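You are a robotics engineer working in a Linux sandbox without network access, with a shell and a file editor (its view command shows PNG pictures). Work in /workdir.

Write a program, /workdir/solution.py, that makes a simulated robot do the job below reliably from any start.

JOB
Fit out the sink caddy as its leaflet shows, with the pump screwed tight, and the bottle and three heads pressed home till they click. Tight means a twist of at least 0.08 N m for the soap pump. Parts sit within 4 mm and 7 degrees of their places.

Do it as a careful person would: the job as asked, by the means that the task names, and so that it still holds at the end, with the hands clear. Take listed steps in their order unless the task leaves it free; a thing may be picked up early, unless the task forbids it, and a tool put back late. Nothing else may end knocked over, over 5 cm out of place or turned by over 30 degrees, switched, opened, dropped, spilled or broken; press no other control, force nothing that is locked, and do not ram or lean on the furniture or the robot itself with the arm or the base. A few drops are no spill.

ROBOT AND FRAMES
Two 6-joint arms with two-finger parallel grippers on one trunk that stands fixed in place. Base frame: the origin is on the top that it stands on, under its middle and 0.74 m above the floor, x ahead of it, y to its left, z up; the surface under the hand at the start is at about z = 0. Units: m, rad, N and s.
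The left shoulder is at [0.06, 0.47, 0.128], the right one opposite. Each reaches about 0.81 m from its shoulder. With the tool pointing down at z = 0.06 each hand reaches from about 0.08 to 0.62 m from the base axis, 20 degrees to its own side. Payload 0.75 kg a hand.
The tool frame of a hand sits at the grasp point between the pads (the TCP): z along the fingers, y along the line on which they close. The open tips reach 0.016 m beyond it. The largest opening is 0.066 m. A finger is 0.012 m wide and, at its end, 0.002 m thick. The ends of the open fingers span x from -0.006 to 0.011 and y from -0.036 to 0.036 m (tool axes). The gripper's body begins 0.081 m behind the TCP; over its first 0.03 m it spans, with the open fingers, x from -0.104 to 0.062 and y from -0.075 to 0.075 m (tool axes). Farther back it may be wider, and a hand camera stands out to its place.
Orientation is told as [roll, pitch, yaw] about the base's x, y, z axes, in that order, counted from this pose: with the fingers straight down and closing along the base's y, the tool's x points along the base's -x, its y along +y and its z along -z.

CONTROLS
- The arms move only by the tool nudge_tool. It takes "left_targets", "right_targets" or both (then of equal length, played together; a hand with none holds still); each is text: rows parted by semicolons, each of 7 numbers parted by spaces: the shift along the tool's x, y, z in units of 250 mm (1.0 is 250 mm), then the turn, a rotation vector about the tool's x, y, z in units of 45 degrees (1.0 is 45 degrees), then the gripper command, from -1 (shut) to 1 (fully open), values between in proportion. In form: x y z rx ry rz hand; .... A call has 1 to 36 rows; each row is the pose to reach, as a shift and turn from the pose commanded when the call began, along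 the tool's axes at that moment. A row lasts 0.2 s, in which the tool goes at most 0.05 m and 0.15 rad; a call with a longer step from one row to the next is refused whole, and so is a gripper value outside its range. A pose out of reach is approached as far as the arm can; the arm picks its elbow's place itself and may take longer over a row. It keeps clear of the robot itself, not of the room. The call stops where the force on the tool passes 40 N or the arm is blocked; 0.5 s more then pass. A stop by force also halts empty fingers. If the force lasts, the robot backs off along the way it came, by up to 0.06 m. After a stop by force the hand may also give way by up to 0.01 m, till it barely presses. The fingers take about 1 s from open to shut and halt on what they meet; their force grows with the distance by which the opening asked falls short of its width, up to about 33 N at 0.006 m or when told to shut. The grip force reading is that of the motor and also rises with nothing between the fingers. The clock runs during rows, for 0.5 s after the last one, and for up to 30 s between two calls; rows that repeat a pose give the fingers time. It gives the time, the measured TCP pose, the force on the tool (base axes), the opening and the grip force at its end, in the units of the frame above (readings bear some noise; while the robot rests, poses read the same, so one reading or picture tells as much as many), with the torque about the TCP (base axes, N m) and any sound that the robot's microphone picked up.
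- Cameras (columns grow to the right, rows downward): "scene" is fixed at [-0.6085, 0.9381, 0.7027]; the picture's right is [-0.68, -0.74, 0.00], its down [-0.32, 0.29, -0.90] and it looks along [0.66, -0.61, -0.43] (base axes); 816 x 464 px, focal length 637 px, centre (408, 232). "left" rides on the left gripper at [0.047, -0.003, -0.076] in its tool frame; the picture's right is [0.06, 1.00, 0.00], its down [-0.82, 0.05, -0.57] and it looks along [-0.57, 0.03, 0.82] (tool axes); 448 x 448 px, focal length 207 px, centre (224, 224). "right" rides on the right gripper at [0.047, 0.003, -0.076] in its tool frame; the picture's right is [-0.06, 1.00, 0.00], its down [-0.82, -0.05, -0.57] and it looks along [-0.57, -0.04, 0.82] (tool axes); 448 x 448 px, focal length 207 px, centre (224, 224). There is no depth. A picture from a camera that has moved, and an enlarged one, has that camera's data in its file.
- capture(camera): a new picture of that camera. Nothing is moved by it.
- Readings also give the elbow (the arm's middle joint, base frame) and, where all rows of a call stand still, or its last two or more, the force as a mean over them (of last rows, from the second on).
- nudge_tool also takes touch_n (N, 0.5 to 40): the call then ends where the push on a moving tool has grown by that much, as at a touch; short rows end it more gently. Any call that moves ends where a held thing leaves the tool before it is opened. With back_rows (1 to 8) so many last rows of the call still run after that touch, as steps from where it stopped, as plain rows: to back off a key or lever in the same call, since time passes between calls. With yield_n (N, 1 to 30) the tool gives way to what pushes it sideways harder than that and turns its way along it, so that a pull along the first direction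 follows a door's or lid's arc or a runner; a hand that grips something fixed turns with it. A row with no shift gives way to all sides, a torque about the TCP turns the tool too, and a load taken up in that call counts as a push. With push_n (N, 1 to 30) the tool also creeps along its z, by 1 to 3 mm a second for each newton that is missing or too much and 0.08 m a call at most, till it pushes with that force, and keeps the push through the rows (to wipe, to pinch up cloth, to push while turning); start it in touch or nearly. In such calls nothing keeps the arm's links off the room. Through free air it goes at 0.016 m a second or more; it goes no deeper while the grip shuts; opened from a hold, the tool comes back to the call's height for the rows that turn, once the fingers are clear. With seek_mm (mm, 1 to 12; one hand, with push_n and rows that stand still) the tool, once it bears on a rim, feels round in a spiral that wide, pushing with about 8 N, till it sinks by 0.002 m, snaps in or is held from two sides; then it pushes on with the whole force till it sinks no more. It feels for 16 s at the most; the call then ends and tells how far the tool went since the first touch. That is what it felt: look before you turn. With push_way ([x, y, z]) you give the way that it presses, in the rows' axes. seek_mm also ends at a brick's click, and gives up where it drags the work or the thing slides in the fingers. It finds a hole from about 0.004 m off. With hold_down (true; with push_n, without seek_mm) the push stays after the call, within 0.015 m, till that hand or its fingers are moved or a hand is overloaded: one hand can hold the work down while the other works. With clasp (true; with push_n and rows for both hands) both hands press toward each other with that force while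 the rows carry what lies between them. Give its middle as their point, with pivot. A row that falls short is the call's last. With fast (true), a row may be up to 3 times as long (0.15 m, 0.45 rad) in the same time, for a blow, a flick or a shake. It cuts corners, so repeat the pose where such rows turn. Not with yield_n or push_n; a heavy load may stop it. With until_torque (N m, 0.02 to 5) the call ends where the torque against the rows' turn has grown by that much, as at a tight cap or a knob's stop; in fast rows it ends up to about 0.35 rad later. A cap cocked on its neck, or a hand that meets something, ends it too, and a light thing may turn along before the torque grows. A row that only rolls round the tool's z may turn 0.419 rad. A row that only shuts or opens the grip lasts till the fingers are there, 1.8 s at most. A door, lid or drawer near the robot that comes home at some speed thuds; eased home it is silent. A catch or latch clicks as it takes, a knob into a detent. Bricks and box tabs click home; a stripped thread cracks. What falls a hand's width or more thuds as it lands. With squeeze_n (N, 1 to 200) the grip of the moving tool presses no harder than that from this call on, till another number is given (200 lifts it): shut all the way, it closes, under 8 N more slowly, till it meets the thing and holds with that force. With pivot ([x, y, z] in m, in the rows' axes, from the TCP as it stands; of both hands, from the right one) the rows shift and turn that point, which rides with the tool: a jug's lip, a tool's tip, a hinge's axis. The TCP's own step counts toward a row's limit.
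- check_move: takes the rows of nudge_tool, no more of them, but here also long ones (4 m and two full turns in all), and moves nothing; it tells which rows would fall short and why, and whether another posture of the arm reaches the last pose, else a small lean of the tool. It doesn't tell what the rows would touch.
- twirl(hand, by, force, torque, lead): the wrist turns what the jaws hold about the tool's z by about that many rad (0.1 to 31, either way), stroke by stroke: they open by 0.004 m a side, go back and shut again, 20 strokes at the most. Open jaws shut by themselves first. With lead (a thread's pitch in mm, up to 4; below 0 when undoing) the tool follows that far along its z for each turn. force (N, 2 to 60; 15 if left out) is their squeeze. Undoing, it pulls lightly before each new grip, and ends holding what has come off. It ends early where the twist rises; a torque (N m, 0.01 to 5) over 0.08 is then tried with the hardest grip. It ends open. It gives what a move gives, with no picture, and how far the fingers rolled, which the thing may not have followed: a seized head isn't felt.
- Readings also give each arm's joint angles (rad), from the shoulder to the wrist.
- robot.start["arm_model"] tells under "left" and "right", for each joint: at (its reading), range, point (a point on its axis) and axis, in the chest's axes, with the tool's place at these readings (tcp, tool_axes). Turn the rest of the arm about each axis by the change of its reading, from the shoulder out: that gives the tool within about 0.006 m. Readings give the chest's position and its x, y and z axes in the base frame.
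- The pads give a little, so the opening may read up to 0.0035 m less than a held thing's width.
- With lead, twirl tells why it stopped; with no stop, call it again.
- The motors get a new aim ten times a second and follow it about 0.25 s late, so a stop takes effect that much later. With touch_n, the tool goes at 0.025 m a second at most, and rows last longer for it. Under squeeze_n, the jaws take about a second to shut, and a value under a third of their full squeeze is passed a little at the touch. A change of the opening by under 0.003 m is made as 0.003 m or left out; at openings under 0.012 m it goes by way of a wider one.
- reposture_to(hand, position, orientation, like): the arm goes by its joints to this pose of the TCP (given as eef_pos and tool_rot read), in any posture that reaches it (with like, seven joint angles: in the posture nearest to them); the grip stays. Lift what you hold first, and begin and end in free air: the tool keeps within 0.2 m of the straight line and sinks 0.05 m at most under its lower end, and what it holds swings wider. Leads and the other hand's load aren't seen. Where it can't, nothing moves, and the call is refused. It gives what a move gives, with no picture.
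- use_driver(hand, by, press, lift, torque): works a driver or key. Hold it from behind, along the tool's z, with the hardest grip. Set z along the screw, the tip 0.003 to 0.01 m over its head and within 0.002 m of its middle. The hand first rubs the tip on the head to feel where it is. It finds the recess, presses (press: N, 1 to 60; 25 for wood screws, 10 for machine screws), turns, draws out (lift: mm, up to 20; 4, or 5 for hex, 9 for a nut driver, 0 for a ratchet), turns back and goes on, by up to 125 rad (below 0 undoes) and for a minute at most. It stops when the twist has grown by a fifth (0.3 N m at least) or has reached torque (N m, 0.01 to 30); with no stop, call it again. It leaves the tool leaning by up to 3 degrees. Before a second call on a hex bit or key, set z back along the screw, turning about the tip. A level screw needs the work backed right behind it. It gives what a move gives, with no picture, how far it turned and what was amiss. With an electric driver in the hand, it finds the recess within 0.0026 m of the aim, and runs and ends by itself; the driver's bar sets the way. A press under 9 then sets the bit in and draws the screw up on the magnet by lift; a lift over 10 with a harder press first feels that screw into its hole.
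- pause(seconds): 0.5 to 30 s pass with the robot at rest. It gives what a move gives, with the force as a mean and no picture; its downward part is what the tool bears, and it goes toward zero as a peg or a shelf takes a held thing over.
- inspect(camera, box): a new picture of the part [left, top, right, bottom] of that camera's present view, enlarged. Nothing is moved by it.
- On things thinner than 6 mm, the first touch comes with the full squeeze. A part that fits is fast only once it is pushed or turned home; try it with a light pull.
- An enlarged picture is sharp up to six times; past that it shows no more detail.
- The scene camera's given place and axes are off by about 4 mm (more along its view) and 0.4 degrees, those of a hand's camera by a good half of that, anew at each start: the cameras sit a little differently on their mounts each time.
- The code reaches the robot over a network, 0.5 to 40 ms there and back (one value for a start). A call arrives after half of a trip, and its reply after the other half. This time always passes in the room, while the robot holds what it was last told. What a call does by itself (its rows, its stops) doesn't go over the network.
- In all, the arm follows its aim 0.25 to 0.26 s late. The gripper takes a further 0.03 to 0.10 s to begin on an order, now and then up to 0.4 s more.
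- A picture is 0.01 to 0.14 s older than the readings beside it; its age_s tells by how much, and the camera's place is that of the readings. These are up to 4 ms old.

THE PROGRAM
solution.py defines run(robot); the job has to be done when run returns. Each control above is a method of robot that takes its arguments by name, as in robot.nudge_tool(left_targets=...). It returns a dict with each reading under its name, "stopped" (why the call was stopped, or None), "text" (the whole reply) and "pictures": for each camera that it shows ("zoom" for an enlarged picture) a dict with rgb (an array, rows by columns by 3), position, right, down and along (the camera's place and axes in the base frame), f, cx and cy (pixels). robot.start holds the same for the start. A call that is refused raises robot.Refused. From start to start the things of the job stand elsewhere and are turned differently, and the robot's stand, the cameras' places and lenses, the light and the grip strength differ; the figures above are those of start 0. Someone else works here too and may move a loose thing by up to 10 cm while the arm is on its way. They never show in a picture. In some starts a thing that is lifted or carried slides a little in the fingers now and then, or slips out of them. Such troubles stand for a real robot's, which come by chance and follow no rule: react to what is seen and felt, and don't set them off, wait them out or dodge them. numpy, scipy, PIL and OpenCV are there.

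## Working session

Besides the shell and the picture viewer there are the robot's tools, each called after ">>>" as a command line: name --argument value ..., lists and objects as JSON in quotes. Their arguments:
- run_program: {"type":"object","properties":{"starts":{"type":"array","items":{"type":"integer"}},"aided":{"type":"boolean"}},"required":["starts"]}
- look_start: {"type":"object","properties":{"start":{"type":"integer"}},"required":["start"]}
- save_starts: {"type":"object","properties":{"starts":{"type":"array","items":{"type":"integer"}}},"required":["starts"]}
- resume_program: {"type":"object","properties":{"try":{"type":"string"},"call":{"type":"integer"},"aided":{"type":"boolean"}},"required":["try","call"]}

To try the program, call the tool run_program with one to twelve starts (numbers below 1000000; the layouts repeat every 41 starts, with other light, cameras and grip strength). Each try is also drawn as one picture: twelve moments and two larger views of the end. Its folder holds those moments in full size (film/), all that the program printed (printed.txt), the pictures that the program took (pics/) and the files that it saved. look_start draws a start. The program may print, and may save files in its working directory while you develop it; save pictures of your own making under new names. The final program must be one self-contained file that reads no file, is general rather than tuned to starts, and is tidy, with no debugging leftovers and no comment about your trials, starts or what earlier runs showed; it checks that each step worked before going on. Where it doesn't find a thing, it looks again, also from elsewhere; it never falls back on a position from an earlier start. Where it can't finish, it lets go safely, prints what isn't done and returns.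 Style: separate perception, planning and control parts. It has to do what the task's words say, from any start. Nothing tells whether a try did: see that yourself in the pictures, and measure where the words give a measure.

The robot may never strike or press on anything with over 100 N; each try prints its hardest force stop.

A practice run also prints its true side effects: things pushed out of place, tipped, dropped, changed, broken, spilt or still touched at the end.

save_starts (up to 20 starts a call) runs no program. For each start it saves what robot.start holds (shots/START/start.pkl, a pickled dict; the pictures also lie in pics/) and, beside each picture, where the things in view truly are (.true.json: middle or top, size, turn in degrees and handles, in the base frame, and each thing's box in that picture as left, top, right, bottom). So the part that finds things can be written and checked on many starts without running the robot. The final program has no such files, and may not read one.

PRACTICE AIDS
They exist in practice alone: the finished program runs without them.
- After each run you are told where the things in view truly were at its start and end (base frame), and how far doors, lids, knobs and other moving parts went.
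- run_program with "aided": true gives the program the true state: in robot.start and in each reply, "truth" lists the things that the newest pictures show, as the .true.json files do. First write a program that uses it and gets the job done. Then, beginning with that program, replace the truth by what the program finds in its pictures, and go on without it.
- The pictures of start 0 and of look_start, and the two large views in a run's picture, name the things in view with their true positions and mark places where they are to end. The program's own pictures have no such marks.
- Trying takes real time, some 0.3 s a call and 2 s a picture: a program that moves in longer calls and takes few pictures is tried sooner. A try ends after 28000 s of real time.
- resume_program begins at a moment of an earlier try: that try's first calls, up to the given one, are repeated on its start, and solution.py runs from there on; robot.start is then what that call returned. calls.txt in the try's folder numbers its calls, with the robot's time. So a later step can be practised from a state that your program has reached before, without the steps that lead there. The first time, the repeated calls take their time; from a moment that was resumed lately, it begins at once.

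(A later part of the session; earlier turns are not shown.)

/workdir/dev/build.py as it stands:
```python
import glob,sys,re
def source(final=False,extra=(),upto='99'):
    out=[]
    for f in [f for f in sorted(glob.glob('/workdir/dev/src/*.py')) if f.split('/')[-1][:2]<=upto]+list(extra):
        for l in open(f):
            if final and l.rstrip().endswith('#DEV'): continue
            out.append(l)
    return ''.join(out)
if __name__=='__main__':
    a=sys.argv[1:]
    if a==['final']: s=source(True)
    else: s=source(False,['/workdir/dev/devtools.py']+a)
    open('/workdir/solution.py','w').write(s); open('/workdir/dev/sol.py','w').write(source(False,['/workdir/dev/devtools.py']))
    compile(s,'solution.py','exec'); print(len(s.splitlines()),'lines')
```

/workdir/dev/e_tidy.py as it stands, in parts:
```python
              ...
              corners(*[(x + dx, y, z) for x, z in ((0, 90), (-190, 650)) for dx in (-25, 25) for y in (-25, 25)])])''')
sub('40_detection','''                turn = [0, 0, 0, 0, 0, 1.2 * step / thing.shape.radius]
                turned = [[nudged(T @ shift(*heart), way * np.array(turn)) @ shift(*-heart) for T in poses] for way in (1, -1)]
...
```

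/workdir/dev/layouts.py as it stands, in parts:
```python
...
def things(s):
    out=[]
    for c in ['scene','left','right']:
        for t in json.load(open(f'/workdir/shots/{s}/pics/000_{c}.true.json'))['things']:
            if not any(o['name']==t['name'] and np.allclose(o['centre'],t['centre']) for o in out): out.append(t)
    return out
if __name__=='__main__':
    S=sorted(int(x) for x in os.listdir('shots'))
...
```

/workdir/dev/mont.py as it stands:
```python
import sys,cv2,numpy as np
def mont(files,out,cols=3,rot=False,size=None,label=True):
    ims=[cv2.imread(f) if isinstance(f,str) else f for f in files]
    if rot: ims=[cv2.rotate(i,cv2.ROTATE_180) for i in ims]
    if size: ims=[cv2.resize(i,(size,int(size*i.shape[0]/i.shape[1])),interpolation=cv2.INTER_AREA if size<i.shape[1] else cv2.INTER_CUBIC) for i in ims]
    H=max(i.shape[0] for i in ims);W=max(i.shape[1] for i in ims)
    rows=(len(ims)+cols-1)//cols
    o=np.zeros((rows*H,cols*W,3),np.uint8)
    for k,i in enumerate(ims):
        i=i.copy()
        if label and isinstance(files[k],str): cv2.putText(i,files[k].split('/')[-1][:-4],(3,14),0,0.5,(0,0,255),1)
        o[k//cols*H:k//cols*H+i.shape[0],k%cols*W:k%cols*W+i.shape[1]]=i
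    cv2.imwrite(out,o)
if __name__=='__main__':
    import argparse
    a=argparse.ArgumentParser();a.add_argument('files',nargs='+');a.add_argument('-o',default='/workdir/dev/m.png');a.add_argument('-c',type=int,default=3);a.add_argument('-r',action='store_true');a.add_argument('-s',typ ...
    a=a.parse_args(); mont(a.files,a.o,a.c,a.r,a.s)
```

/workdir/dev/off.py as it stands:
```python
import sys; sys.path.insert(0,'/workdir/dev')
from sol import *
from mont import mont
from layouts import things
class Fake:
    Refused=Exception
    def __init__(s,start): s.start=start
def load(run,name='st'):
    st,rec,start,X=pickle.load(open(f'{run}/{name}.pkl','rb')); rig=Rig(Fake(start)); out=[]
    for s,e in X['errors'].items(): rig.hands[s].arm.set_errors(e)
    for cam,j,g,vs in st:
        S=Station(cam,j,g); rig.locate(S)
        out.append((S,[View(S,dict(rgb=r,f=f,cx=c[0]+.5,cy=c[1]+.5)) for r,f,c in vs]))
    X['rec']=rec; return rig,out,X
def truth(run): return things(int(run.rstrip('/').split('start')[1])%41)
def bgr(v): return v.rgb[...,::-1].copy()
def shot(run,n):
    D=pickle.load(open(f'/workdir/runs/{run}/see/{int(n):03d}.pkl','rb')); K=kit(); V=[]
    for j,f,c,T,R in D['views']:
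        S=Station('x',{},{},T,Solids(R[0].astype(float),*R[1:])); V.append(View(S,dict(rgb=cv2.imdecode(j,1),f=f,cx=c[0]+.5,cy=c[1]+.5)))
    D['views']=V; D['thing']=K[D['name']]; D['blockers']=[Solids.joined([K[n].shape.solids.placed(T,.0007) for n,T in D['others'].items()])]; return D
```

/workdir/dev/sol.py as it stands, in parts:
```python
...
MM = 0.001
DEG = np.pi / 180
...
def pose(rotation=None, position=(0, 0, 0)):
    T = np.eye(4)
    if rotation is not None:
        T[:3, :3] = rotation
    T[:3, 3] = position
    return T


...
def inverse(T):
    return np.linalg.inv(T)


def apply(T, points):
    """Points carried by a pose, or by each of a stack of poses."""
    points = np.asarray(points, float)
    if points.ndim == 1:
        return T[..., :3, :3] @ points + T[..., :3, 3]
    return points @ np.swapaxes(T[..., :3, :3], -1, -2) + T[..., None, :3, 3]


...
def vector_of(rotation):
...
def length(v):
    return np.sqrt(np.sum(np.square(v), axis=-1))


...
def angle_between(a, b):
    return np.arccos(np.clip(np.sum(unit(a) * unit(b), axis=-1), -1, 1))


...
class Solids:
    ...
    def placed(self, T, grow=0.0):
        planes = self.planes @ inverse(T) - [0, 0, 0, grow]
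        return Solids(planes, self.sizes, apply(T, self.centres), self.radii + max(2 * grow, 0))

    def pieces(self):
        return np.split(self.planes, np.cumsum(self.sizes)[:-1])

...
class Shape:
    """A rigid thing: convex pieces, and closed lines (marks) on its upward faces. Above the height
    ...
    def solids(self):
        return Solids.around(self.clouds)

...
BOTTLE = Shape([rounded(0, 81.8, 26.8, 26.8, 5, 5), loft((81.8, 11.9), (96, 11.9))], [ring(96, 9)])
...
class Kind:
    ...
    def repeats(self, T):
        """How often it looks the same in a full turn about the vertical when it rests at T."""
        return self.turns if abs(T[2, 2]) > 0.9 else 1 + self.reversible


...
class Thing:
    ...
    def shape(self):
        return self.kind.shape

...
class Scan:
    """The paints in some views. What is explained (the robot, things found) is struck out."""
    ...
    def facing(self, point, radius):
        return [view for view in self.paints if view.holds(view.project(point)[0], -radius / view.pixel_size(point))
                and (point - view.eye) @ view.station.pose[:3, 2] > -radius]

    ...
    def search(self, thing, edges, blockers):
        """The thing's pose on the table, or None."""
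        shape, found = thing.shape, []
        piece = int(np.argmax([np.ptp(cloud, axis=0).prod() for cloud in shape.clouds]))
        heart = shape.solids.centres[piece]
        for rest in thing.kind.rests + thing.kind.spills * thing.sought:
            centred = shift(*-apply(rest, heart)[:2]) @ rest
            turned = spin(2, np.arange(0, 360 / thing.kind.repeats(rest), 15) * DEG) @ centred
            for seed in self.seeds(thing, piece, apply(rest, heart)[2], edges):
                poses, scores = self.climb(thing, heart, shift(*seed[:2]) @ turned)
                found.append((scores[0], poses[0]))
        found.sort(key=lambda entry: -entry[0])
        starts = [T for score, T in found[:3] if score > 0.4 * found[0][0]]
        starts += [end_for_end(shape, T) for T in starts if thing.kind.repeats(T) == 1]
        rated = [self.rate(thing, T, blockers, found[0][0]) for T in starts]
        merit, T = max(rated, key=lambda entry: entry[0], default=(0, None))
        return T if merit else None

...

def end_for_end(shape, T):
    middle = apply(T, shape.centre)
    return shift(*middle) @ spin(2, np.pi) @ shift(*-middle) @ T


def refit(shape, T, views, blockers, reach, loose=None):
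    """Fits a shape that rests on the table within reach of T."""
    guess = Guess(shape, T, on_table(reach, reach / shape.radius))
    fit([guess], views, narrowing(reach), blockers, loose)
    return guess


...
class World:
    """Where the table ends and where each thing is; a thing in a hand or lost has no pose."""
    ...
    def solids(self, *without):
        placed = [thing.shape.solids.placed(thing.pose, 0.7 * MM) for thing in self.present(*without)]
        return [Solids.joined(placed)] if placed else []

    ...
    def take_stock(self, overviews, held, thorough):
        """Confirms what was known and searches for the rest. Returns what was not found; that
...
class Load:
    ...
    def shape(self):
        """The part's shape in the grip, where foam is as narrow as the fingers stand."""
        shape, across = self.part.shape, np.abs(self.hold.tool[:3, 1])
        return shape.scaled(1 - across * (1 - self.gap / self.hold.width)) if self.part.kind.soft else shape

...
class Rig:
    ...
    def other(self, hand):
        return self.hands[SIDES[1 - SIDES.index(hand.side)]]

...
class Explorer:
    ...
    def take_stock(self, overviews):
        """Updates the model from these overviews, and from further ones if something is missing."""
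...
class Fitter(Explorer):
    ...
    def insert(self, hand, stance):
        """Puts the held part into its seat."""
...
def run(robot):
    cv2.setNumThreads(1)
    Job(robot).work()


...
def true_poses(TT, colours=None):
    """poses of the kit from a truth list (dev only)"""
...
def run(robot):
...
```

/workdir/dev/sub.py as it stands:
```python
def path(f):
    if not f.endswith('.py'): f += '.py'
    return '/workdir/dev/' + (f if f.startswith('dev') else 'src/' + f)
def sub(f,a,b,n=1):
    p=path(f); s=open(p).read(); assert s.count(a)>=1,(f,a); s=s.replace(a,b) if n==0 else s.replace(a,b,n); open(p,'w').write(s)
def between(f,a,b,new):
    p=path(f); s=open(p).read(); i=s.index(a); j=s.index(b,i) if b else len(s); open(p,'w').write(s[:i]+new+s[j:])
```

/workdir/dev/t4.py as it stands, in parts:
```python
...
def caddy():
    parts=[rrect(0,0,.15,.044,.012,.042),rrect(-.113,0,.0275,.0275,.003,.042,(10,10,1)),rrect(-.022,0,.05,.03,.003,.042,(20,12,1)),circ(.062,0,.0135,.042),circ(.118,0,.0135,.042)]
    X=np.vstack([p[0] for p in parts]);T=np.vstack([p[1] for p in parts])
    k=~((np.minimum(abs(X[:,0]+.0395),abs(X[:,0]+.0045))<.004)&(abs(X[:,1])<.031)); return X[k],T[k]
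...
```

```bash
cd /workdir && ls runs/*/st1.pkl | wc -l; ls runs/*/st1.pkl | tr '\n' ' '; cat dev/layouts.py dev/sol.py; cat > dev/t80.py <<'E'
from off import *
import sol,sys,time
from multiprocessing import Pool
def one(run):
    try:
        rig,groups,X=load(run,'st1')
    except Exception as e: return run+' '+repr(e)
    W=World(); W.caddy.pose=X['caddy']; log=[]
    sol.LOG=lambda *a: log.append(' '.join(map(str,a)))
    try: W.take_stock([g for s,g in groups],[],False)
    except Trouble as e: return run+' '+str(e)
    P=true_poses(truth(run)); out=[]
    for n,t in W.things.items():
        if t.pose is None: out.append(n+' missing'); continue
        c=apply(t.pose,t.shape.centre)
        cands=[k for k in P if (k.split()[-1]==n.split()[-1] if n.endswith(('pad','divider')) else k==n)]
        if not cands: continue
        k=min(cands,key=lambda k:length(apply(P[k],t.shape.centre)-c)); d=length(apply(P[k],t.shape.centre)-c)
        a=angle_between(t.pose[:3,2],P[k][:3,2])/DEG
        if t.kind.reversible: a=min(a,180-a)
        if t.kind.turns==1: a=length(vector_of((inverse(P[k])@t.pose)[:3,:3]))/DEG
        if d>0.012 or a>12: out.append('%s off %.0f mm %.0f deg'%(n,d*1e3,a))
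    return run+' '+'; '.join(out)+('\n'+'\n'.join(log) if len(sys.argv)==2 else '')
if __name__=='__main__':
    cv2.setNumThreads(1)
    with Pool(2) as p:
        for r in p.imap(one,sys.argv[1:]): print(r,flush=True)
E
time python3 dev/t80.py runs/076_start228
```

```text
87
runs/038_start1/st1.pkl runs/038_start2/st1.pkl runs/038_start23/st1.pkl runs/038_start3/st1.pkl runs/056_start1/st1.pkl runs/056_start2/st1.pkl runs/056_start22/st1.pkl runs/056_start3/st1.pkl runs/056_start4/st1.pkl runs/056_start5/st1.pkl runs/056_start6/st1.pkl runs/056_start7/st1.pkl runs/060_start10/st1.pkl runs/060_start11/st1.pkl runs/060_start12/st1.pkl runs/060_start13/st1.pkl runs/060_start14/st1.pkl runs/060_start15/st1.pkl runs/060_start16/st1.pkl runs/060_start17/st1.pkl runs/060_start8/st1.pkl runs/060_start9/st1.pkl runs/061_start12/st1.pkl runs/061_start18/st1.pkl runs/061_start19/st1.pkl runs/061_start20/st1.pkl runs/061_start21/st1.pkl runs/061_start23/st1.pkl runs/061_start24/st1.pkl runs/061_start25/st1.pkl runs/061_start26/st1.pkl runs/061_start27/st1.pkl runs/062_start28/st1.pkl runs/062_start29/st1.pkl runs/062_start30/st1.pkl runs/062_start31/st1.pkl runs/062_start33/st1.pkl runs/063_start22/st1.pkl runs/063_start27/st1.pkl runs/063_start34/st1.pkl runs/063_start35/st1.pkl runs/063_start36/st1.pkl runs/063_start37/st1.pkl runs/063_start38/st1.pkl runs/063_start39/st1.pkl runs/063_start40/st1.pkl runs/063_start41/st1.pkl runs/067_start24/st1.pkl runs/067_start27/st1.pkl runs/067_start35/st1.pkl runs/067_start36/st1.pkl runs/067_start37/st1.pkl runs/067_start41/st1.pkl runs/068_start65/st1.pkl runs/068_start69/st1.pkl runs/068_start70/st1.pkl runs/068_start78/st1.pkl runs/069_start106/st1.pkl runs/069_start119/st1.pkl runs/069_start42/st1.pkl runs/069_start43/st1.pkl runs/069_start44/st1.pkl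 runs/069_start45/st1.pkl runs/069_start46/st1.pkl runs/069_start47/st1.pkl runs/069_start48/st1.pkl runs/069_start73/st1.pkl runs/070_start106/st1.pkl runs/070_start119/st1.pkl runs/070_start42/st1.pkl runs/070_start43/st1.pkl runs/070_start44/st1.pkl runs/070_start45/st1.pkl runs/070_start46/st1.pkl runs/070_start47/st1.pkl runs/070_start48/st1.pkl runs/070_start73/st1.pkl runs/072_start217/st1.pkl runs/072_start222/st1.pkl runs/076_start217/st1.pkl runs/076_start223/st1.pkl runs/076_start224/st1.pkl runs/076_start225/st1.pkl runs/076_start226/st1.pkl runs/076_start227/st1.pkl runs/076_start228/st1.pkl runs/076_start230/st1.pkl import json,glob,pickle,numpy as np,cv2,os
def things(s):
    out=[]
    for c in ['scene','left','right']:
        for t in json.load(open(f'/workdir/shots/{s}/pics/000_{c}.true.json'))['things']:
            if not any(o['name']==t['name'] and np.allclose(o['centre'],t['centre']) for o in out): out.append(t)
    return out
if __name__=='__main__':
    S=sorted(int(x) for x in os.listdir('shots'))
    for s in [0,1,2,3,41,42,82]:
        print('---',s)
        for t in things(s): print('  ',t['name'],t['centre'],t['size'],t['yaw'],t['tilt'],t['foot_top_z'])
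    from collections import defaultdict
    D=defaultdict(list)
    for s in S:
        for t in things(s): D[t['name']].append((s,t))
    for n,L in D.items():
        c=np.array([t['centre'] for s,t in L])
        print(n,len(L),c.min(0),c.max(0),set((tuple(t['size']),t['tilt'],tuple(t['foot_top_z'])) for s,t in L))
"""Fits out the sink caddy in the order of its leaflet.

Perception fits known shapes to the edges in the pictures and calibrates both arms on the caddy.
Planning chooses hands, grasps, regrasps and free paths. Control carries them out and checks them.
Poses are 4 x 4 matrices in the base frame (m, rad); shapes are given in mm.
"""
import itertools
from collections import namedtuple
from contextlib import suppress
from dataclasses import dataclass
from functools import cached_property, lru_cache

import cv2
import numpy as np
from scipy.optimize import least_squares
from scipy.spatial import ConvexHull
from scipy.spatial.transform import Rotation

MM = 0.001
DEG = np.pi / 180
UP = np.array([0.0, 0.0, 1.0])
SIDES = ("left", "right")


class Trouble(Exception):
    """A step did not work as planned; the caller looks again and decides what to do."""


class Stuck(Trouble):
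    """A step did not work, although everything is where it was thought to be."""


class OutOfReach(Stuck):
    """The robot will not go to a pose."""


# A computation that runs into a dead end (nothing to choose from, a singular fit) counts as trouble, too.
SETBACKS = (Trouble, ArithmeticError, LookupError, ValueError, TypeError, cv2.error)


# ======================================================================================
# Geometry
# ======================================================================================

def pose(rotation=None, position=(0, 0, 0)):
    T = np.eye(4)
    if rotation is not None:
        T[:3, :3] = rotation
    T[:3, 3] = position
    return T


def shift(x=0.0, y=0.0, z=0.0):
    return pose(None, (x, y, z))


def spin(axis, angle):
    """The pose (or stack of poses) that turns by angle about coordinate axis 0, 1 or 2."""
    angle = np.asarray(angle, float)
    T = np.zeros(angle.shape + (4, 4))
    i, j = (axis + 1) % 3, (axis + 2) % 3
    T[..., 3, 3] = T[..., axis, axis] = 1
    T[..., i, i] = T[..., j, j] = np.cos(angle)
    T[..., j, i] = np.sin(angle)
    T[..., i, j] = -np.sin(angle)
    return T


def inverse(T):
    return np.linalg.inv(T)


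def apply(T, points):
    """Points carried by a pose, or by each of a stack of poses."""
    points = np.asarray(points, float)
    if points.ndim == 1:
        return T[..., :3, :3] @ points + T[..., :3, 3]
    return points @ np.swapaxes(T[..., :3, :3], -1, -2) + T[..., None, :3, 3]


def rotation_of(vector):
    return cv2.Rodrigues(np.array(vector, float))[0]


def vector_of(rotation):
    half = 0.5 * np.array([rotation[2, 1] - rotation[1, 2], rotation[0, 2] - rotation[2, 0],
                           rotation[1, 0] - rotation[0, 1]])
    sine, cosine = length(half), (np.trace(rotation) - 1) / 2
    if cosine < -0.99:
        return cv2.Rodrigues(np.ascontiguousarray(rotation))[0].ravel()
    return half * (np.arctan2(sine, cosine) / sine if sine > 1e-9 else 1.0)


def nudged(T, twist):
    """T shifted by twist[:3] and turned about its own origin by twist[3:] (base axes)."""
    return pose(rotation_of(twist[3:]) @ T[:3, :3], T[:3, 3] + twist[:3])


def twist_between(A, B):
    return np.r_[B[:3, 3] - A[:3, 3], vector_of(B[:3, :3] @ A[:3, :3].T)]


def raised(T, height):
    return shift(z=height) @ T


def length(v):
    return np.sqrt(np.sum(np.square(v), axis=-1))


def unit(v):
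    return v / np.maximum(length(v), 1e-12)[..., None]


def angle_between(a, b):
    return np.arccos(np.clip(np.sum(unit(a) * unit(b), axis=-1), -1, 1))


DOWNWARD = spin(1, np.pi)


def ring(z, half_x, half_y=None, radius=None, count=48):
    """Corner points of a level rounded rectangle; a circle if only half_x is given."""
    half_y = half_x if half_y is None else half_y
    radius = min(half_x, half_y) if radius is None else radius
    angle = (np.arange(count) + 0.5) * 2 * np.pi / count
    c, s = np.cos(angle), np.sin(angle)
    reach = radius / np.cos(np.pi / max(count, 24))
    return np.c_[np.sign(c) * (half_x - radius) + reach * c,
                 np.sign(s) * (half_y - radius) + reach * s, np.full(count, z)]


def loft(*rings, at=np.eye(4)):
    """A convex piece through rings (the arguments of ring), as a function of the fineness."""
    return lambda count: apply(at, np.vstack([ring(*r, count=count) for r in rings]))


def rounded(low, high, half_x, half_y, corner, edge, at=np.eye(4)):
    """A box with rounded upright corners and rounded top and bottom edges."""
    rings = []
    for angle in np.arange(4) * 30 * DEG:
        inset, rise = edge * (1 - np.sin(angle)), edge * (1 - np.cos(angle))
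        size = (half_x - inset, half_y - inset, max(corner - inset, 0.05))
        rings += [(low + rise, *size), (high - rise, *size)]
    return loft(*rings, at=at)


def corners(*points):
    """A convex piece given by its corner points."""
    return lambda count: np.array(points, float)


def box(x, y, z):
    return corners(*itertools.product(x, y, z))


class Solids:
    """Convex pieces, each as the planes that bound it and a ball around it."""

    def __init__(self, planes, sizes, centres, radii):
        self.planes, self.sizes, self.centres, self.radii = planes, sizes, centres, radii

    @classmethod
    def around(cls, clouds):
        planes = [np.unique(ConvexHull(c).equations.round(6) + 0.0, axis=0) for c in clouds]
        centres = np.array([(c.min(0) + c.max(0)) / 2 for c in clouds])
        radii = np.array([length(c - m).max() for c, m in zip(clouds, centres)])
        return cls(np.vstack(planes), np.array([len(p) for p in planes]), centres, radii)

    @classmethod
    def joined(cls, groups):
        names = ("planes", "sizes", "centres", "radii")
        return cls(*(np.concatenate([getattr(g, name) for g in groups]) for name in names))

    def placed(self, T, grow=0.0):
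        planes = self.planes @ inverse(T) - [0, 0, 0, grow]
        return Solids(planes, self.sizes, apply(T, self.centres), self.radii + max(2 * grow, 0))

    def pieces(self):
        return np.split(self.planes, np.cumsum(self.sizes)[:-1])

    def distance(self, points):
        """A lower bound of each point's distance from each piece; negative inside."""
        side = points @ self.planes[:, :3].T + self.planes[:, 3]
        return np.maximum.reduceat(side, np.cumsum(self.sizes) - self.sizes, axis=-1)

    def hide(self, points, eye):
        """Which of the points cannot be seen from eye."""
        hidden = np.zeros(len(points), bool)
        rays = points - eye
        to_centre = self.centres - eye
        along = np.clip(rays @ to_centre.T / np.sum(rays * rays, 1)[:, None], 0, 1)
        near = np.sum(to_centre ** 2, 1) - along * (2 * rays @ to_centre.T) \
            + along ** 2 * np.sum(rays * rays, 1)[:, None] < self.radii ** 2
        ends = np.cumsum(self.sizes)
        for k in np.flatnonzero(near.any(0)):
            rows = np.flatnonzero(near[:, k] & ~hidden)
            planes = self.planes[ends[k] - self.sizes[k]:ends[k]]
            at_point = points[rows] @ planes[:, :3].T + planes[:, 3]
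            at_eye = planes[:, :3] @ eye + planes[:, 3]
            if at_eye.max() < 0:
                continue
            cross = at_point / (at_point - at_eye + 1e-12)
            enter = np.where(at_point > 0, np.where(at_eye > 0, 2.0, cross), 0.0).max(1)
            leave = np.where((at_point <= 0) & (at_eye > 0), cross, 1.0).min(1)
            hidden[rows] = enter < leave
        return hidden


class Shape:
    """A rigid thing: convex pieces, and closed lines (marks) on its upward faces. Above the height
    `bristles` it consists of tufts with dark gaps between them."""

    def __init__(self, pieces, marks=(), bristles=np.inf):
        self.pieces, self.marks, self.bristles = pieces, marks, bristles

    @cached_property
    def clouds(self):
        return [piece(16) * MM for piece in self.pieces]

    @cached_property
    def solids(self):
        return Solids.around(self.clouds)

    @cached_property
    def points(self):
        return np.vstack(self.clouds)

    @cached_property
    def centre(self):
        return (self.points.min(0) + self.points.max(0)) / 2

    @cached_property
    def radius(self):
        return length(self.points - self.centre).max()

    def skin(self, spacing):
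        """Points about this far apart all over the surface, and the normals there."""
        points, normals = [], []
        for cloud in self.clouds:
            hull = ConvexHull(cloud)
            for triangle, plane in zip(cloud[hull.simplices], hull.equations):
                steps = int(length(triangle - np.roll(triangle, 1, 0)).max() / spacing * 1.5) + 1
                i, j = np.triu_indices(steps + 1)
                points.append(np.c_[i, j - i, steps - j] / steps @ triangle)
                normals.append(np.tile(plane[:3], (len(i), 1)))
        points, normals = np.vstack(points), np.vstack(normals)
        outside = self.solids.distance(points + 0.3 * MM * normals).min(1) > 0
        points, normals = points[outside], normals[outside]
        order = np.argsort(-length(points - self.centre))
        keep = order[np.unique(np.round(points[order] / spacing), axis=0, return_index=True)[1]]
        return points[keep], normals[keep]

    @cached_property
    def edges(self):
        """Samples on all edges: point, direction, the normals of both faces, sharpness and the
        spacing up to which the sample is used. Any leading part is an even choice."""
        fine = [piece(48) * MM for piece in self.pieces]
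        solids = Solids.around(fine)
        lines = []
        for k, cloud in enumerate(fine):
            hull = ConvexHull(cloud)
            normals = hull.equations[:, :3]
            face, corner = np.nonzero(hull.neighbors > np.arange(len(normals))[:, None])
            other = hull.neighbors[face, corner]
            bend = angle_between(normals[face], normals[other])
            ends = [cloud[hull.simplices[face, (corner + i) % 3]] for i in (1, 2)]
            lines.append(np.c_[ends[0], ends[1], normals[face], normals[other], bend > 40 * DEG,
                               np.full(len(bend), k)][bend > DEG])
        for mark in self.marks:
            rest = np.tile([0, 0, 1, 0, 0, 1, 1, -1], (len(mark), 1))
            lines.append(np.c_[mark * MM, np.roll(mark, -1, 0) * MM, rest])
        lines = np.vstack(lines)
        span = length(lines[:, 3:6] - lines[:, :3])
        counts = np.ceil(span / (1.5 * MM)).astype(int)
        index = np.repeat(np.arange(len(lines)), counts)
        share = np.concatenate([(np.arange(n) + 0.5) / n for n in counts])
        lines = lines[index]
        run = lines[:, 3:6] - lines[:, :3]
        points = lines[:, :3] + share[:, None] * run
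        buried = (solids.distance(points) < 0.05 * MM) & (np.arange(len(fine)) != lines[:, 13:])
        spacing = (span / counts)[index] / ((np.arange(len(index)) * 0.618034 + 0.3) % 1 + 1e-6)
        order = np.argsort(-spacing)
        order = order[~buried.any(1)[order] | (lines[order, 13] < 0)]
        return (points[order], unit(run[order]), lines[order, 6:9], lines[order, 9:12],
                lines[order, 12] > 0, spacing[order])

    @cached_property
    def core(self):
        return self.solids.placed(np.eye(4), -0.25 * MM)

    def outline(self, T, eye, spacing):
        """Points and directions (own frame) of the edges that show from eye when it stands at T."""
        eye = apply(inverse(T), eye)
        count = np.searchsorted(-self.edges[5], -spacing)
        points, ways, first, second, sharp, _ = (a[:count] for a in self.edges)
        sight = eye - points
        front, back = np.sum(first * sight, 1) > 0, np.sum(second * sight, 1) > 0
        keep = np.flatnonzero((front != back) | (sharp & front))
        keep = keep[np.abs(np.sum(unit(sight[keep]) * ways[keep], 1)) < 0.93]
        keep = keep[~self.core.hide(points[keep], eye)]
        return points[keep], ways[keep]

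    def scaled(self, factors):
        return Shape([lambda count, piece=piece: piece(count) * factors for piece in self.pieces])
< truncated lines 326-2969 >
... that stands in its parent, if a hand can get at it, and looks at the result."""
        stance = self.route(part).in_place(skill.__name__, holds)
        if stance:
            hand = skill(part, self.attempt(skill.__name__, stance))
            with suppress(Trouble):
                self.watch(hand, part, [hand.tool])
            self.verify(hand, part)

    def secure(self, part):
        """Presses home what has a latch, in the grip and then with the fingertips, till every latch
        up to this part has been heard to take, or has borne the hardest push twice and sits low."""
        due = self.world.latching(part)
        owed = lambda: len(due) - (self.rig.clicks - self.rig.pops + self.unheard)
        for other in 2 * due[:2]:
            for skill, holds in ((self.reseat, other.kind.holds), (self.push, other.kind.pushes)):
                if owed() > 0:
                    self.revisit(skill, other, holds)
        if part in due:
            part.fast = owed() <= 0 or self.world.misfit(part)[0] < 2 * MM
        self.unheard += owed() - sum(not other.fast for other in due)

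    def fit_part(self, part):
        """One try at fitting a part; it counts as fitted once it is seen to sit right."""
        self.make_room(part)
        if part.pose is None and not self.carrier():
            raise Trouble(f"the {part.name} was not found")
        if part.rider_of is part.parent:
            self.examine(part)
            if part.kind.soft and self.world.misfit(part)[0] > 15 * MM:
                part.rider_of, part.perched = None, True
        if part.rider_of is not part.parent:
            self.verify(self.bring(part), part)
        elif not self.world.sits_right(part) and not self.world.ready_to_fasten(part):
            self.revisit(self.reseat, part, part.kind.holds)
        checkpoint(self, "released")  #DEV
        if part.fastening == "screw" and self.world.ready_to_fasten(part) and not self.world.sits_right(part):
            self.secure(part)
            route, part.fast = self.route(part), False
            self.verify(self.screw(part, self.attempt("turn", route.for_turning()), route), part)
        if self.world.ready_to_fasten(part) or not part.fastening:
            self.secure(part)
        part.fitted = self.world.sits_right(part)

    def retreat(self):
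        """Lets go of all that is not safely held and takes both hands out of the way."""
        for hand in self.hands:
            if hand.load and hand.load.part.rider_of:
                hand.load.part.pose, hand.load = hand.tool @ hand.load.pose, None
            if hand.load and not hand.holds():
                hand.load.part.last, hand.load = hand.tool[:3, 3], None
            if not hand.load:
                self.rig.grip(hand, min(hand.gap + 10 * MM, OPEN))
        for hand in sorted(self.hands, key=lambda hand: -hand.tool[2, 3]):
            with suppress(Trouble):
                self.draw_back(hand, hand.tool, np.clip(0.17 - hand.tool[2, 3], 0.04, HOVER), 1)
            self.go(hand, PARKED)
            if not hand.load:
                self.rig.grip(hand, OPEN)

    def empty_hands(self):
        for hand in self.hands:
            if hand.load:
                self.put_away(hand)
                self.go(hand, PARKED)

    def prepare(self):
        self.rise()
        self.take_stock(self.get_bearings())

    def finish(self, part):
        self.shunned, lost_track, carried = {}, False, None
        for _ in range(ATTEMPTS):
            self.step = None
            try:
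                if lost_track:
                    self.retreat()
                    if self.carrier() and self.carrier().load is carried:
                        self.empty_hands()
                    carried = self.carrier() and self.carrier().load
                    self.take_stock(self.overviews())
                    lost_track = False
                checkpoint(self, part.name)  #DEV
                self.fit_part(part)
                if part.fitted:
                    return
                raise Stuck(f"the {part.name} does not sit right yet")
            except SETBACKS as trouble:
                print(f"Trying again: {trouble}.")
                LOG("TROUBLE", self.rig.robot.n, trouble, "" if isinstance(trouble, Trouble) else __import__("traceback").format_exc())  #DEV
                lost_track = not isinstance(trouble, Stuck)
                self.rig.doubt_aims()
                penalty = 3.0 if isinstance(trouble, OutOfReach) else 0.5
                self.shunned[self.step] = self.shunned.get(self.step, 0.0) + penalty
        raise Trouble(f"the {part.name} could not be fitted")

    def undone(self):
        return [part for part in self.world.parts if not part.fitted]

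    def work(self):
        try:
            self.prepare()
            for _ in range(3):
                if self.undone():
                    for part in self.undone():
                        self.finish(part)
                    self.retreat()
                    self.world.review(self.overviews() + self.close_looks())
                    self.remap()
        except SETBACKS as trouble:
            print(f"Giving up: {trouble}.")
        for step in (self.retreat, self.empty_hands):
            with suppress(*SETBACKS):
                step()
        undone = [part.name for part in self.undone()]
        undone += ["a latch that was not heard to click"] * (self.unheard > 0)
        print("Not done: " + ", ".join(undone) + "." if undone else "All parts are fitted.")


def run(robot):
    cv2.setNumThreads(1)
    Job(robot).work()


# ---- dev only ----
import pickle, time, os, sys, glob, json
np.set_printoptions(suppress=True, precision=2, linewidth=200)


class Log:
    def __init__(s, robot):
        s.robot = robot; s.start = robot.start; s.Refused = robot.Refused; s.n = 0; s.log = []; s.keep('start', {}, robot.start, 0)

    def keep(s, name, kw, r, dt):
        r = dict(r); r['pictures'] = {c: {k: v for k, v in p.items() if k != 'rgb'} for c, p in r.get('pictures', {}).items()}
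        s.log.append((s.n, name, kw, r, dt))

    def __getattr__(s, name):
        def f(**kw):
            t = time.time(); r = getattr(s.robot, name)(**kw); s.n += 1; s.keep(name, kw, r, time.time() - t); return r
        return f

    def save(s):
        pickle.dump(s.log, open('log.pkl', 'wb'))


def overlay(view, items, scale=2, blockers=(), robot=False, crop=None):
    im = cv2.resize(view.rgb[..., ::-1], None, fx=scale, fy=scale, interpolation=cv2.INTER_CUBIC)
    for k, (shape, T) in enumerate(items):
        pts = apply(T, shape.outline(T, view.eye, max(1 * MM, 5 / scale * view.pixel_size(T[:3, 3])))[0])
        if not len(pts): continue
        seen = view.shows(pts, blockers) if not robot else np.ones(len(pts), bool)
        for u, s in zip(view.project(pts)[0], seen):
            if view.holds(u, 0): cv2.circle(im, tuple(((u + .5) * scale * 16 - 8).astype(int)), 14, (0, 0, 255) if s else (255, 128, 0), -1, cv2.LINE_AA, 4)
    return im


REC = []; KEPT = []


def dump(rig, groups, name='st.pkl', **extra):
    st = [(v[0].station.camera, v[0].station.joints, v[0].station.gaps, [(w.rgb, w.focal, w.centre) for w in v]) for v in groups]
    pickle.dump((st, REC, rig.robot.start, dict(errors={s: h.arm.errors for s, h in rig.hands.items()}, **extra)), open(name, 'wb'))


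def true_poses(TT, colours=None):
    """poses of the kit from a truth list (dev only)"""
    P = {}; pads = 0; divs = 0
    for t in TT:
        n = t['name']; c = np.array(t['centre']); Y = spin(2, t['yaw'] * DEG)
        name = {'sink caddy': 'caddy', 'packing block': 'block', 'caddy leaflet': 'leaflet', 'dish soap bottle': 'bottle', 'soap pump': 'pump', 'pump head': 'pump head', 'dish brush handle': 'dish handle', 'cup brush handle': 'cup handle', 'dish brush head': 'dish head', 'cup brush head': 'cup head'}.get(n)
        if n == 'washing-up pad': name = ('blue', 'yellow', 'red')[pads] + ' pad'; pads += 1
        if n == 'caddy divider': name = ('first', 'second')[divs] + ' divider'; divs += 1
        K = KINDS[name.split()[-1] if name.endswith(('pad', 'divider')) else name]
        R = Y @ (spin(2, TRUE_TURN.get(name.split()[-1] if 'pad' in name else name, 0) * DEG) @ (lying(0) if t['tilt'] > 45 else np.eye(4)))
        R[:3, 3] = c - apply(R, K.shape.centre); P[name] = R
    return P


TRUE_TURN = {'pump': 180, 'bottle': 0, 'cup head': 180}


SHOTS = [0]


def LOG(*a):
    with open('log.txt', 'a') as f: print(*a, file=f)


def SHOW(name, guess, views, ex):
    SHOTS[0] += 1; d = twist_between(guess.first, guess.frame)
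    LOG('  [%d] %s sup %.2f seen %.0f moved %s mm %s deg' % (SHOTS[0], name, guess.support, guess.seen * 1e3, (d[:3] * 1e3).round(1), (d[3:] / DEG).round(1)))
    os.makedirs('see', exist_ok=True); W = ex.world; flat = lambda S: (S.planes.astype('f4'), S.sizes, S.centres, S.radii)
    thing = next(t for t in W.things.values() if name.startswith(t.name) and not name.startswith(t.name + " head"))
    pickle.dump(dict(name=thing.name, scale=np.ptp(guess.shape.points, axis=0) / np.ptp(thing.shape.points, axis=0), first=guess.first @ shift(*-guess.pivot), pose=guess.pose, prior=guess.prior, pivot=guess.pivot,
                     views=[(cv2.imencode('.jpg', v.rgb, [1, 97])[1], v.focal, v.centre, v.station.pose, flat(v.station.robot)) for v in views],
                     others={t.name: t.pose for t in W.present(thing)}, tools=[h.tool for h in ex.hands]), open('see/%03d.pkl' % SHOTS[0], 'wb'))


def SNAP(ex, hand, tag):
    SHOTS[0] += 1; os.makedirs('see', exist_ok=True); LOG('  [%d] snap %s' % (SHOTS[0], tag))
    p = apply(hand.tool, 0.03 * UP) + 0.07 * np.vstack([np.eye(3), -np.eye(3)])
    cv2.imwrite('see/%03d.jpg' % SHOTS[0], np.vstack([cv2.resize(ex.rig.close_up(ex.rig.station('scene'), p).rgb[..., ::-1], (788, 448)), np.pad(ex.rig.picture(ex.rig.station(hand.side)).rgb[..., ::-1], ((0, 0), (0, 340), (0, 0)))]))


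class Counted:
    def __init__(s, robot, n=0, start=None):
        s.robot = robot; s.start = start or robot.start; s.Refused = robot.Refused; s.n = n; s.sounds = []; s.truths = []; s.last = robot.start; s.keys = set(s.start) | {'text', 'stopped', 'left_mean force', 'right_mean force'}

    def __getattr__(s, name):
        def f(**kw):
            s.n += 1; r = getattr(s.robot, name)(**kw)
            if 'left_eef_pos' in r: s.last = r
            new = {k: v for k, v in r.items() if k not in s.keys and not any(w in k for w in ('truth', 'times;', 'allow a turn', 'taken', 'so far'))}
            if 'heard' in r: s.sounds.append(r['heard'])
            if r.get('truth'): s.truth = r['truth']; s.truths.append((s.n, r['truth']))
            if r['stopped'] or new: LOG('   call', s.n, name, r['stopped'], new)
            return r
        return f


def checkpoint(ex, tag):
    R = ex.rig.robot; W = ex.world
    S = dict(n=R.n, clicks=(ex.rig.clicks, ex.rig.pops, ex.unheard), start=R.start, edges=tuple(W.edges), surveys=ex.surveys, things={n: (t.pose, t.rider_of and t.rider_of.name, t.packed, t.fitted, t.fast) for n, t in W.things.items()},
             hands={h.side: (h.arm.errors, h.q, h.gap, h.aim, h.opening, h.adrift, h.load and (h.load.part.name, (h.load.hold.tool, h.load.hold.width), h.load.pose, h.load.gap)) for h in ex.hands})
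    pickle.dump(S, open('cp_%d.pkl' % R.n, 'wb')); LOG('CHECKPOINT', tag, R.n, 't', R.last['t'], 'cpu %.0f' % time.process_time())


def restore(robot, cls):
    """dev/resume.txt holds the checkpoint file to go on from"""
    if robot.start['t'] < 1: return cls(Counted(robot)), False
    S = pickle.load(open('/workdir/' + open('/workdir/dev/resume.txt').read().strip(), 'rb')); ex = cls(Counted(robot, S['n'], S['start'])); load_state(ex, S); return ex, True


def load_state(ex, S):
    W = ex.world; W.edges = Edges(*S['edges']) if len(S['edges']) == 4 else Edges(-0.07, 0.68, *S['edges']); ex.surveys = S.get('surveys', 1)
    for n, (T, r, *more) in S['things'].items():
        t = W.things[n]; t.sought = True; t.pose = T; t.rider_of = r and W.things[r]
        if more: t.packed, t.fitted, t.fast = (more + [False])[:3]
        else: t.fitted = bool(t.parent) and t.rider_of is t.parent
    for h in ex.hands:
        e, h.q, h.gap, h.aim, h.opening, h.adrift, l = S['hands'][h.side]; h.arm.set_errors(e)
        h.load = l and Load(W.things[l[0]], next((k for k in W.things[l[0]].kind.holds if np.allclose(k.tool, l[1][0])), Hold(*l[1])), l[2], l[3])
    ex.rig.clicks, ex.rig.pops, ex.unheard = S.get("clicks", (S.get("latches", 0), 0, 0)); ex.remap()


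def MOVE(hand, reply):
    with open('moves.pkl', 'ab') as f: pickle.dump((hand.side, hand.aim, hand.q, hand.arm.droop(hand.q), hand.arm.jacobian(hand.q).T @ np.r_[hand.force, reply[hand.side + '_wrist_torque']], hand.force, bool(hand.load)), f)


def run(robot):
    cv2.setNumThreads(1); job, resumed = restore(robot, Job)
    if resumed: job.prepare = lambda: None
    job.work()
    print(*job.rig.robot.sounds)
    checkpoint(job, 'end')
    job.rig.robot.capture(camera='scene'); pickle.dump(job.rig.robot.truths, open('truths.pkl', 'wb'))
    LOG('END', job.rig.robot.n, job.rig.robot.last['t'], 'cpu %.0f' % time.process_time())
runs/076_start228 bottle off 18 mm 179 deg; pump head missing; blue pad off 5 mm 33 deg; yellow pad off 6 mm 23 deg; red pad off 4 mm 86 deg
   confirm caddy 0.92 6.82 0.87
      candidate leaflet [[608.81   3.85 132.5 ]] -93 0.93 0.89 1.56
      candidate leaflet [[608.98   3.47 132.5 ]] 87 0.74 0.71 1.25
   seek leaflet [608.81   3.85 132.5 ]
      candidate block [[361.22 343.56  34.01]] -56 0.81 0.79 2.74
      candidate block [[361.2  343.63  34.01]] 124 0.82 0.77 2.04
   seek block [361.22 343.56  34.01]
   confirm first divider 1.0 0.25 0.04
   seek first divider [361.91 343.47  31.97]
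   confirm second divider 0.97 0.22 0.05
   seek second divider [336.24 380.71  32.22]
      candidate bottle [[185.92 364.4   26.82]] -82 0.79 0.71 2.5
   seek bottle [185.92 364.4   26.82]
      candidate blue pad [[206.82 182.54  12.41]] -41 0.62 0.65 2.94
   seek blue pad [206.82 182.54  12.41]
      candidate yellow pad [[134.32  -4.4   12.41]] -176 0.66 0.79 1.98
   seek yellow pad [134.32  -4.4   12.41]
      candidate red pad [[249.73 -47.2   12.4 ]] -134 0.64 0.69 2.18
   seek red pad [249.73 -47.2   12.4 ]
      candidate cup head [[ 398.67 -277.39   20.  ]] -126 0.96 0.76 4.33
   seek cup head [ 398.67 -277.39   20.  ]
      candidate cup handle [[ 337.64 -277.07   63.51]] -16 0.91 0.92 2.44
   seek cup handle [ 337.64 -277.07   63.51]
      candidate dish head [[ 514.98 -288.77   21.64]] -17 0.7 0.74 1.26
   seek dish head [ 514.98 -288.77   21.64]
      candidate pump [[546.09 364.66  17.  ]] 69 0.67 0.71 1.29
   seek pump [546.09 364.66  17.  ]
      candidate dish handle [[ 286.86 -249.7    53.51]] -9 0.84 0.88 1.77
   seek dish handle [ 286.86 -249.7    53.51]
   seek pump head None
real	0m5.959s
user	0m8.174s
sys	0m0.256s
```

```bash
cd /workdir && sed -i "s/        if d>0.012 or a>12:/        if n.endswith('pad'): a=0\n        if d>0.012 or a>12:/" dev/t80.py && R=$(ls runs/*/st1.pkl | sed 's,/st1.pkl,,') && time python3 dev/t80.py $R > /tmp/old.txt; awk 'NF>1' /tmp/old.txt | cut -c1-200
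```

```text
runs/056_start6 pump off 8 mm 90 deg
runs/061_start26 red pad off 202 mm 0 deg
runs/063_start27 pump missing
runs/067_start27 pump missing
runs/069_start106 bottle off 19 mm 179 deg
runs/069_start47 pump off 7 mm 90 deg
runs/069_start73 pump head missing; yellow pad off 299 mm 0 deg
runs/070_start47 pump off 8 mm 90 deg
runs/070_start73 yellow pad off 300 mm 0 deg
runs/076_start228 bottle off 18 mm 179 deg; pump head missing
real	4m6.415s
user	8m3.270s
sys	0m1.084s
```

```bash
cd /workdir && python3 - <<'E'
import sys; sys.path.insert(0,'dev')
from sub import *
sub('40_detection','starts += [end_for_end(shape, T) for T in starts if thing.kind.repeats(T) == 1]','starts += [end_for_end(T, heart) for T in starts if thing.kind.repeats(T) == 1]')
sub('40_detection','''def end_for_end(shape, T):
    middle = apply(T, shape.centre)
''','''def end_for_end(T, heart):
    """The pose turned half round about the vertical through this point of the thing."""
    middle = apply(T, heart)
''')
E
grep -n "end_for_end" dev/src/*.py; python3 dev/build.py; for r in 076_start228 069_start106; do python3 dev/t80.py runs/$r | grep "bottle"; done; python3 dev/t80.py runs/070_start47 | grep pump; python3 - <<'E'
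import sys; sys.path.insert(0,'/workdir/dev')
from layouts import things
for s in (6,26,32):
    for t in things(s):
        if 'pump' in t['name'] or 'pad' in t['name']: print(s,t['name'],t['centre'],t['size'],t['yaw'],t['tilt'])
E
```

```text
dev/src/40_detection.py:160:        starts += [end_for_end(T, heart) for T in starts if thing.kind.repeats(T) == 1]
dev/src/40_detection.py:189:def end_for_end(T, heart):
3206 lines
      candidate bottle [[185.92 364.4   26.82]] -82 0.79 0.71 2.5
      candidate bottle [[195.87 354.34  26.82]] 179 0.84 0.79 2.68
   seek bottle [195.87 354.34  26.82]
      candidate bottle [[ 110.11 -207.33   26.81]] -91 0.72 0.56 2.68
      candidate bottle [[ 119.89 -217.88   26.82]] 151 0.82 0.67 2.98
   seek bottle [ 119.89 -217.88   26.82]
runs/070_start47 pump off 8 mm 90 deg
      candidate pump [[281.5  387.52  16.99]] 92 0.69 0.81 1.79
   seek pump [281.5  387.52  16.99]
      candidate pump head [[177.92  -5.17  10.35]] 59 0.67 0.84 2.01
   seek pump head [177.92  -5.17  10.35]
6 washing-up pad [0.281, 0.482, 0.013] [0.026, 0.056, 0.085] -84.0 90
6 washing-up pad [0.064, 0.263, 0.013] [0.026, 0.056, 0.085] 145.0 90
6 washing-up pad [0.456, 0.239, 0.013] [0.026, 0.056, 0.085] -60.0 90
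6 soap pump [0.289, 0.386, 0.017] [0.034, 0.034, 0.104] -180.0 90
6 pump head [0.185, -0.006, 0.011] [0.053, 0.026, 0.021] 59.0 0
26 washing-up pad [0.193, 0.08, 0.013] [0.026, 0.056, 0.085] -149.0 90
26 washing-up pad [0.302, 0.114, 0.013] [0.026, 0.056, 0.085] -9.0 90
26 soap pump [0.4, -0.067, 0.017] [0.034, 0.034, 0.104] -50.0 90
26 pump head [0.286, -0.26, 0.011] [0.053, 0.026, 0.021] 167.0 0
32 washing-up pad [0.03, 0.205, 0.013] [0.026, 0.056, 0.085] 129.0 90
32 washing-up pad [0.416, 0.085, 0.043] [0.026, 0.056, 0.085] 65.0 0
32 soap pump [0.413, -0.015, 0.017] [0.034, 0.034, 0.104] -65.0 90
32 pump head [0.456, -0.117, 0.011] [0.053, 0.026, 0.021] 158.0 0
```

```bash
cd /workdir && cat > dev/t81.py <<'E'
from off import *
import sol,sys,time
from multiprocessing import Pool
NECK=Shape(BOTTLE.pieces[1:],BOTTLE.marks)
def one(run):
    rig,groups,X=load(run,'st1')
    W=World(); W.caddy.pose=X['caddy']; sol.LOG=lambda *a:0; C={}
    old=Scan.rate
    def rate(s,thing,T,blockers,top):
        m,T=old(s,thing,T,blockers,top); t=0
        if thing.name=='bottle':
            t=refit(NECK,T,s.facing(apply(T,BOTTLE.centre),0),blockers+[Shape(BOTTLE.pieces[:1]).solids.placed(T,-0.001)]*0,1*MM).support
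        C.setdefault(thing.name,[]).append((m,t,T)); return m,T
    Scan.rate=rate
    W.take_stock([g for s,g in groups],[],False); Scan.rate=old
    P=true_poses(truth(run)); out=[]
    for n in ('bottle','cup head','pump','pump head','block','leaflet'):
        t=W.things[n]
        if t.pose is None: out.append(n+' -'); continue
        ax=0 if t.kind.turns==1 else 2
        c=sorted(C[n],key=lambda e:-e[0]); other=[e for e in c if e[2][:3,ax]@c[0][2][:3,ax]<0.5 and e[0]>0]
        ok=angle_between(t.pose[:3,ax],P[n][:3,ax])<0.3 if n in P else True
        out.append('%s %s%s'%(n,'' if ok else 'WRONG ', '%.2f'%(c[0][0]-other[0][0])+(' (%.2f)'%(c[0][1]-other[0][1]) if n=='bottle' else '') if other else 'only'))
    return run[5:]+' '+'; '.join(out)
if __name__=='__main__':
    cv2.setNumThreads(1)
    with Pool(2) as p:
        for r in p.imap(one,sys.argv[1:]): print(r,flush=True)
E
R=$(ls runs/*/st1.pkl | sed 's,/st1.pkl,,') && time python3 dev/t81.py $R > /tmp/new.txt; grep -c . /tmp/new.txt; grep "WRONG\| -;\| -$" /tmp/new.txt; python3 - <<'E'
import re,collections
D=collections.defaultdict(list)
for l in open('/tmp/new.txt'):
    r,rest=l.strip().split(' ',1)
    for e in rest.split('; '):
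        m=re.match(r'([a-z ]+) (-?\d\.\d+)( \((.*)\))?',e)
        if m: D[m[1]].append((float(m[2]),m[4],r))
for n,L in D.items(): print(n,len(L),sorted(L)[:8])
print(sorted(float(e[1]) for e in D['bottle'])[:15])
E
```

```text
87
056_start6 bottle 0.52 (0.22); cup head 0.96; pump WRONG only; pump head only; block 1.24; leaflet 1.53
060_start9 bottle 0.42 (0.40); cup head -; pump 1.32; pump head only; block 1.13; leaflet only
063_start27 bottle 0.44 (0.34); cup head WRONG only; pump -; pump head only; block 0.67; leaflet 1.11
067_start27 bottle 0.39 (0.38); cup head WRONG only; pump -; pump head only; block 0.74; leaflet 1.74
069_start47 bottle 0.55 (0.27); cup head 1.01; pump WRONG only; pump head only; block 1.14; leaflet only
069_start73 bottle 0.37 (0.35); cup head 1.07; pump only; pump head -; block 1.09; leaflet 1.39
070_start47 bottle 0.56 (0.36); cup head 1.00; pump WRONG only; pump head only; block 1.13; leaflet 1.35
076_start228 bottle 0.21 (0.44); cup head 0.99; pump only; pump head -; block 0.67; leaflet only
bottle 86 [(0.21, '0.44', '076_start228'), (0.24, '0.34', '063_start38'), (0.25, '0.29', '063_start35'), (0.25, '0.31', '067_start35'), (0.27, '0.42', '060_start8'), (0.29, '0.25', '061_start23'), (0.29, '0.27', '062_start31'), (0.3, '0.33', '076_start223')]
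block 87 [(0.39, None, '038_start23'), (0.39, None, '061_start23'), (0.64, None, '070_start44'), (0.64, None, '076_start226'), (0.66, None, '061_start27'), (0.67, None, '063_start27'), (0.67, None, '076_start228'), (0.69, None, '069_start44')]
cup head 53 [(0.83, None, '072_start222'), (0.86, None, '061_start26'), (0.87, None, '060_start10'), (0.87, None, '063_start38'), (0.88, None, '063_start39'), (0.88, None, '069_start48'), (0.89, None, '060_start17'), (0.92, None, '069_start46')]
leaflet 26 [(1.11, None, '061_start27'), (1.11, None, '063_start27'), (1.23, None, '060_start13'), (1.28, None, '068_start69'), (1.3, None, '063_start22'), (1.32, None, '070_start46'), (1.34, None, '056_start5'), (1.35, None, '070_start47')]
pump 5 [(1.32, None, '060_start9'), (1.33, None, '038_start3'), (1.49, None, '070_start44'), (1.5, None, '069_start44'), (1.7, None, '062_start29')]
pump head 3 [(1.02, None, '070_start42'), (1.22, None, '063_start40'), (1.24, None, '060_start8')]
[-0.11, -0.08, 0.09, 0.21, 0.22, 0.22, 0.23, 0.23, 0.23, 0.23, 0.24, 0.24, 0.25, 0.25, 0.27]
real	4m29.649s
user	8m52.552s
sys	0m1.208s
```

```bash
cd /workdir && for r in 060_start9 063_start27; do python3 dev/t80.py runs/$r | grep "runs\|cup head\|pump"; done; python3 - <<'E'
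import sys; sys.path.insert(0,'/workdir/dev')
from layouts import things
for s in (9,27):
    for t in things(s):
        if 'pump' in t['name'] or 'cup' in t['name']: print(s,t['name'],t['centre'],t['size'],t['yaw'],t['tilt'])
E
grep "cup head" runs/060_start9/log.txt | head -4;  grep "cup head" runs/067_start27/log.txt | head -4; grep "060_start9\|start27" /tmp/old.txt
```

```text
runs/060_start9 cup head missing
   seek cup head None
      candidate pump [[407.02 136.39  16.99]] -103 0.74 0.82 3.84
      candidate pump [[415.55 175.55  16.99]] 78 0.36 0.48 2.19
   seek pump [407.02 136.39  16.99]
      candidate pump head [[ 381.83 -179.24   10.35]] -18 0.35 0.92 1.59
   seek pump head [ 381.83 -179.24   10.35]
runs/063_start27 pump missing; cup head off 9 mm 180 deg
      candidate cup head [[ 377.29 -552.41   20.  ]] -76 0.93 0.41 0.86
   seek cup head [ 377.29 -552.41   20.  ]
   seek pump None
      candidate pump head [[ 463.87 -145.91   10.35]] 97 0.36 0.7 1.8
   seek pump head [ 463.87 -145.91   10.35]
9 cup brush handle [0.262, -0.284, 0.064] [0.026, 0.026, 0.127] -53.0 0
9 soap pump [0.406, 0.137, 0.017] [0.034, 0.034, 0.104] -102.0 90
9 pump head [0.38, -0.179, 0.011] [0.053, 0.026, 0.021] -18.0 0
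9 cup brush head [0.157, -0.082, 0.02] [0.04, 0.04, 0.06] -23.0 90
27 cup brush handle [0.533, -0.375, 0.064] [0.026, 0.026, 0.127] -67.0 0
27 soap pump [0.4, 0.088, 0.017] [0.034, 0.034, 0.104] 59.0 90
27 pump head [0.462, -0.153, 0.011] [0.053, 0.026, 0.021] 97.0 0
27 cup brush head [0.37, -0.558, 0.02] [0.04, 0.04, 0.06] -78.0 90
      candidate cup head [[158.49 -83.2   20.  ]] 155 0.97 0.83
   seek cup head [158.49 -83.2   20.  ]
   confirm cup head 0.84 1.52 1.0
CHECKPOINT cup head 693 t 1030.3 cpu 79
      candidate cup head [[ 377.57 -552.82   20.  ]] -74 0.93 0.42
      candidate cup head [[ 377.49 -552.41   20.  ]] 107 1.0 0.8
   seek cup head [ 377.49 -552.41   20.  ]
   confirm cup head 0.8 0.53 1.0
runs/060_start9 
runs/061_start27 
runs/063_start27 pump missing
runs/067_start27 pump missing
```

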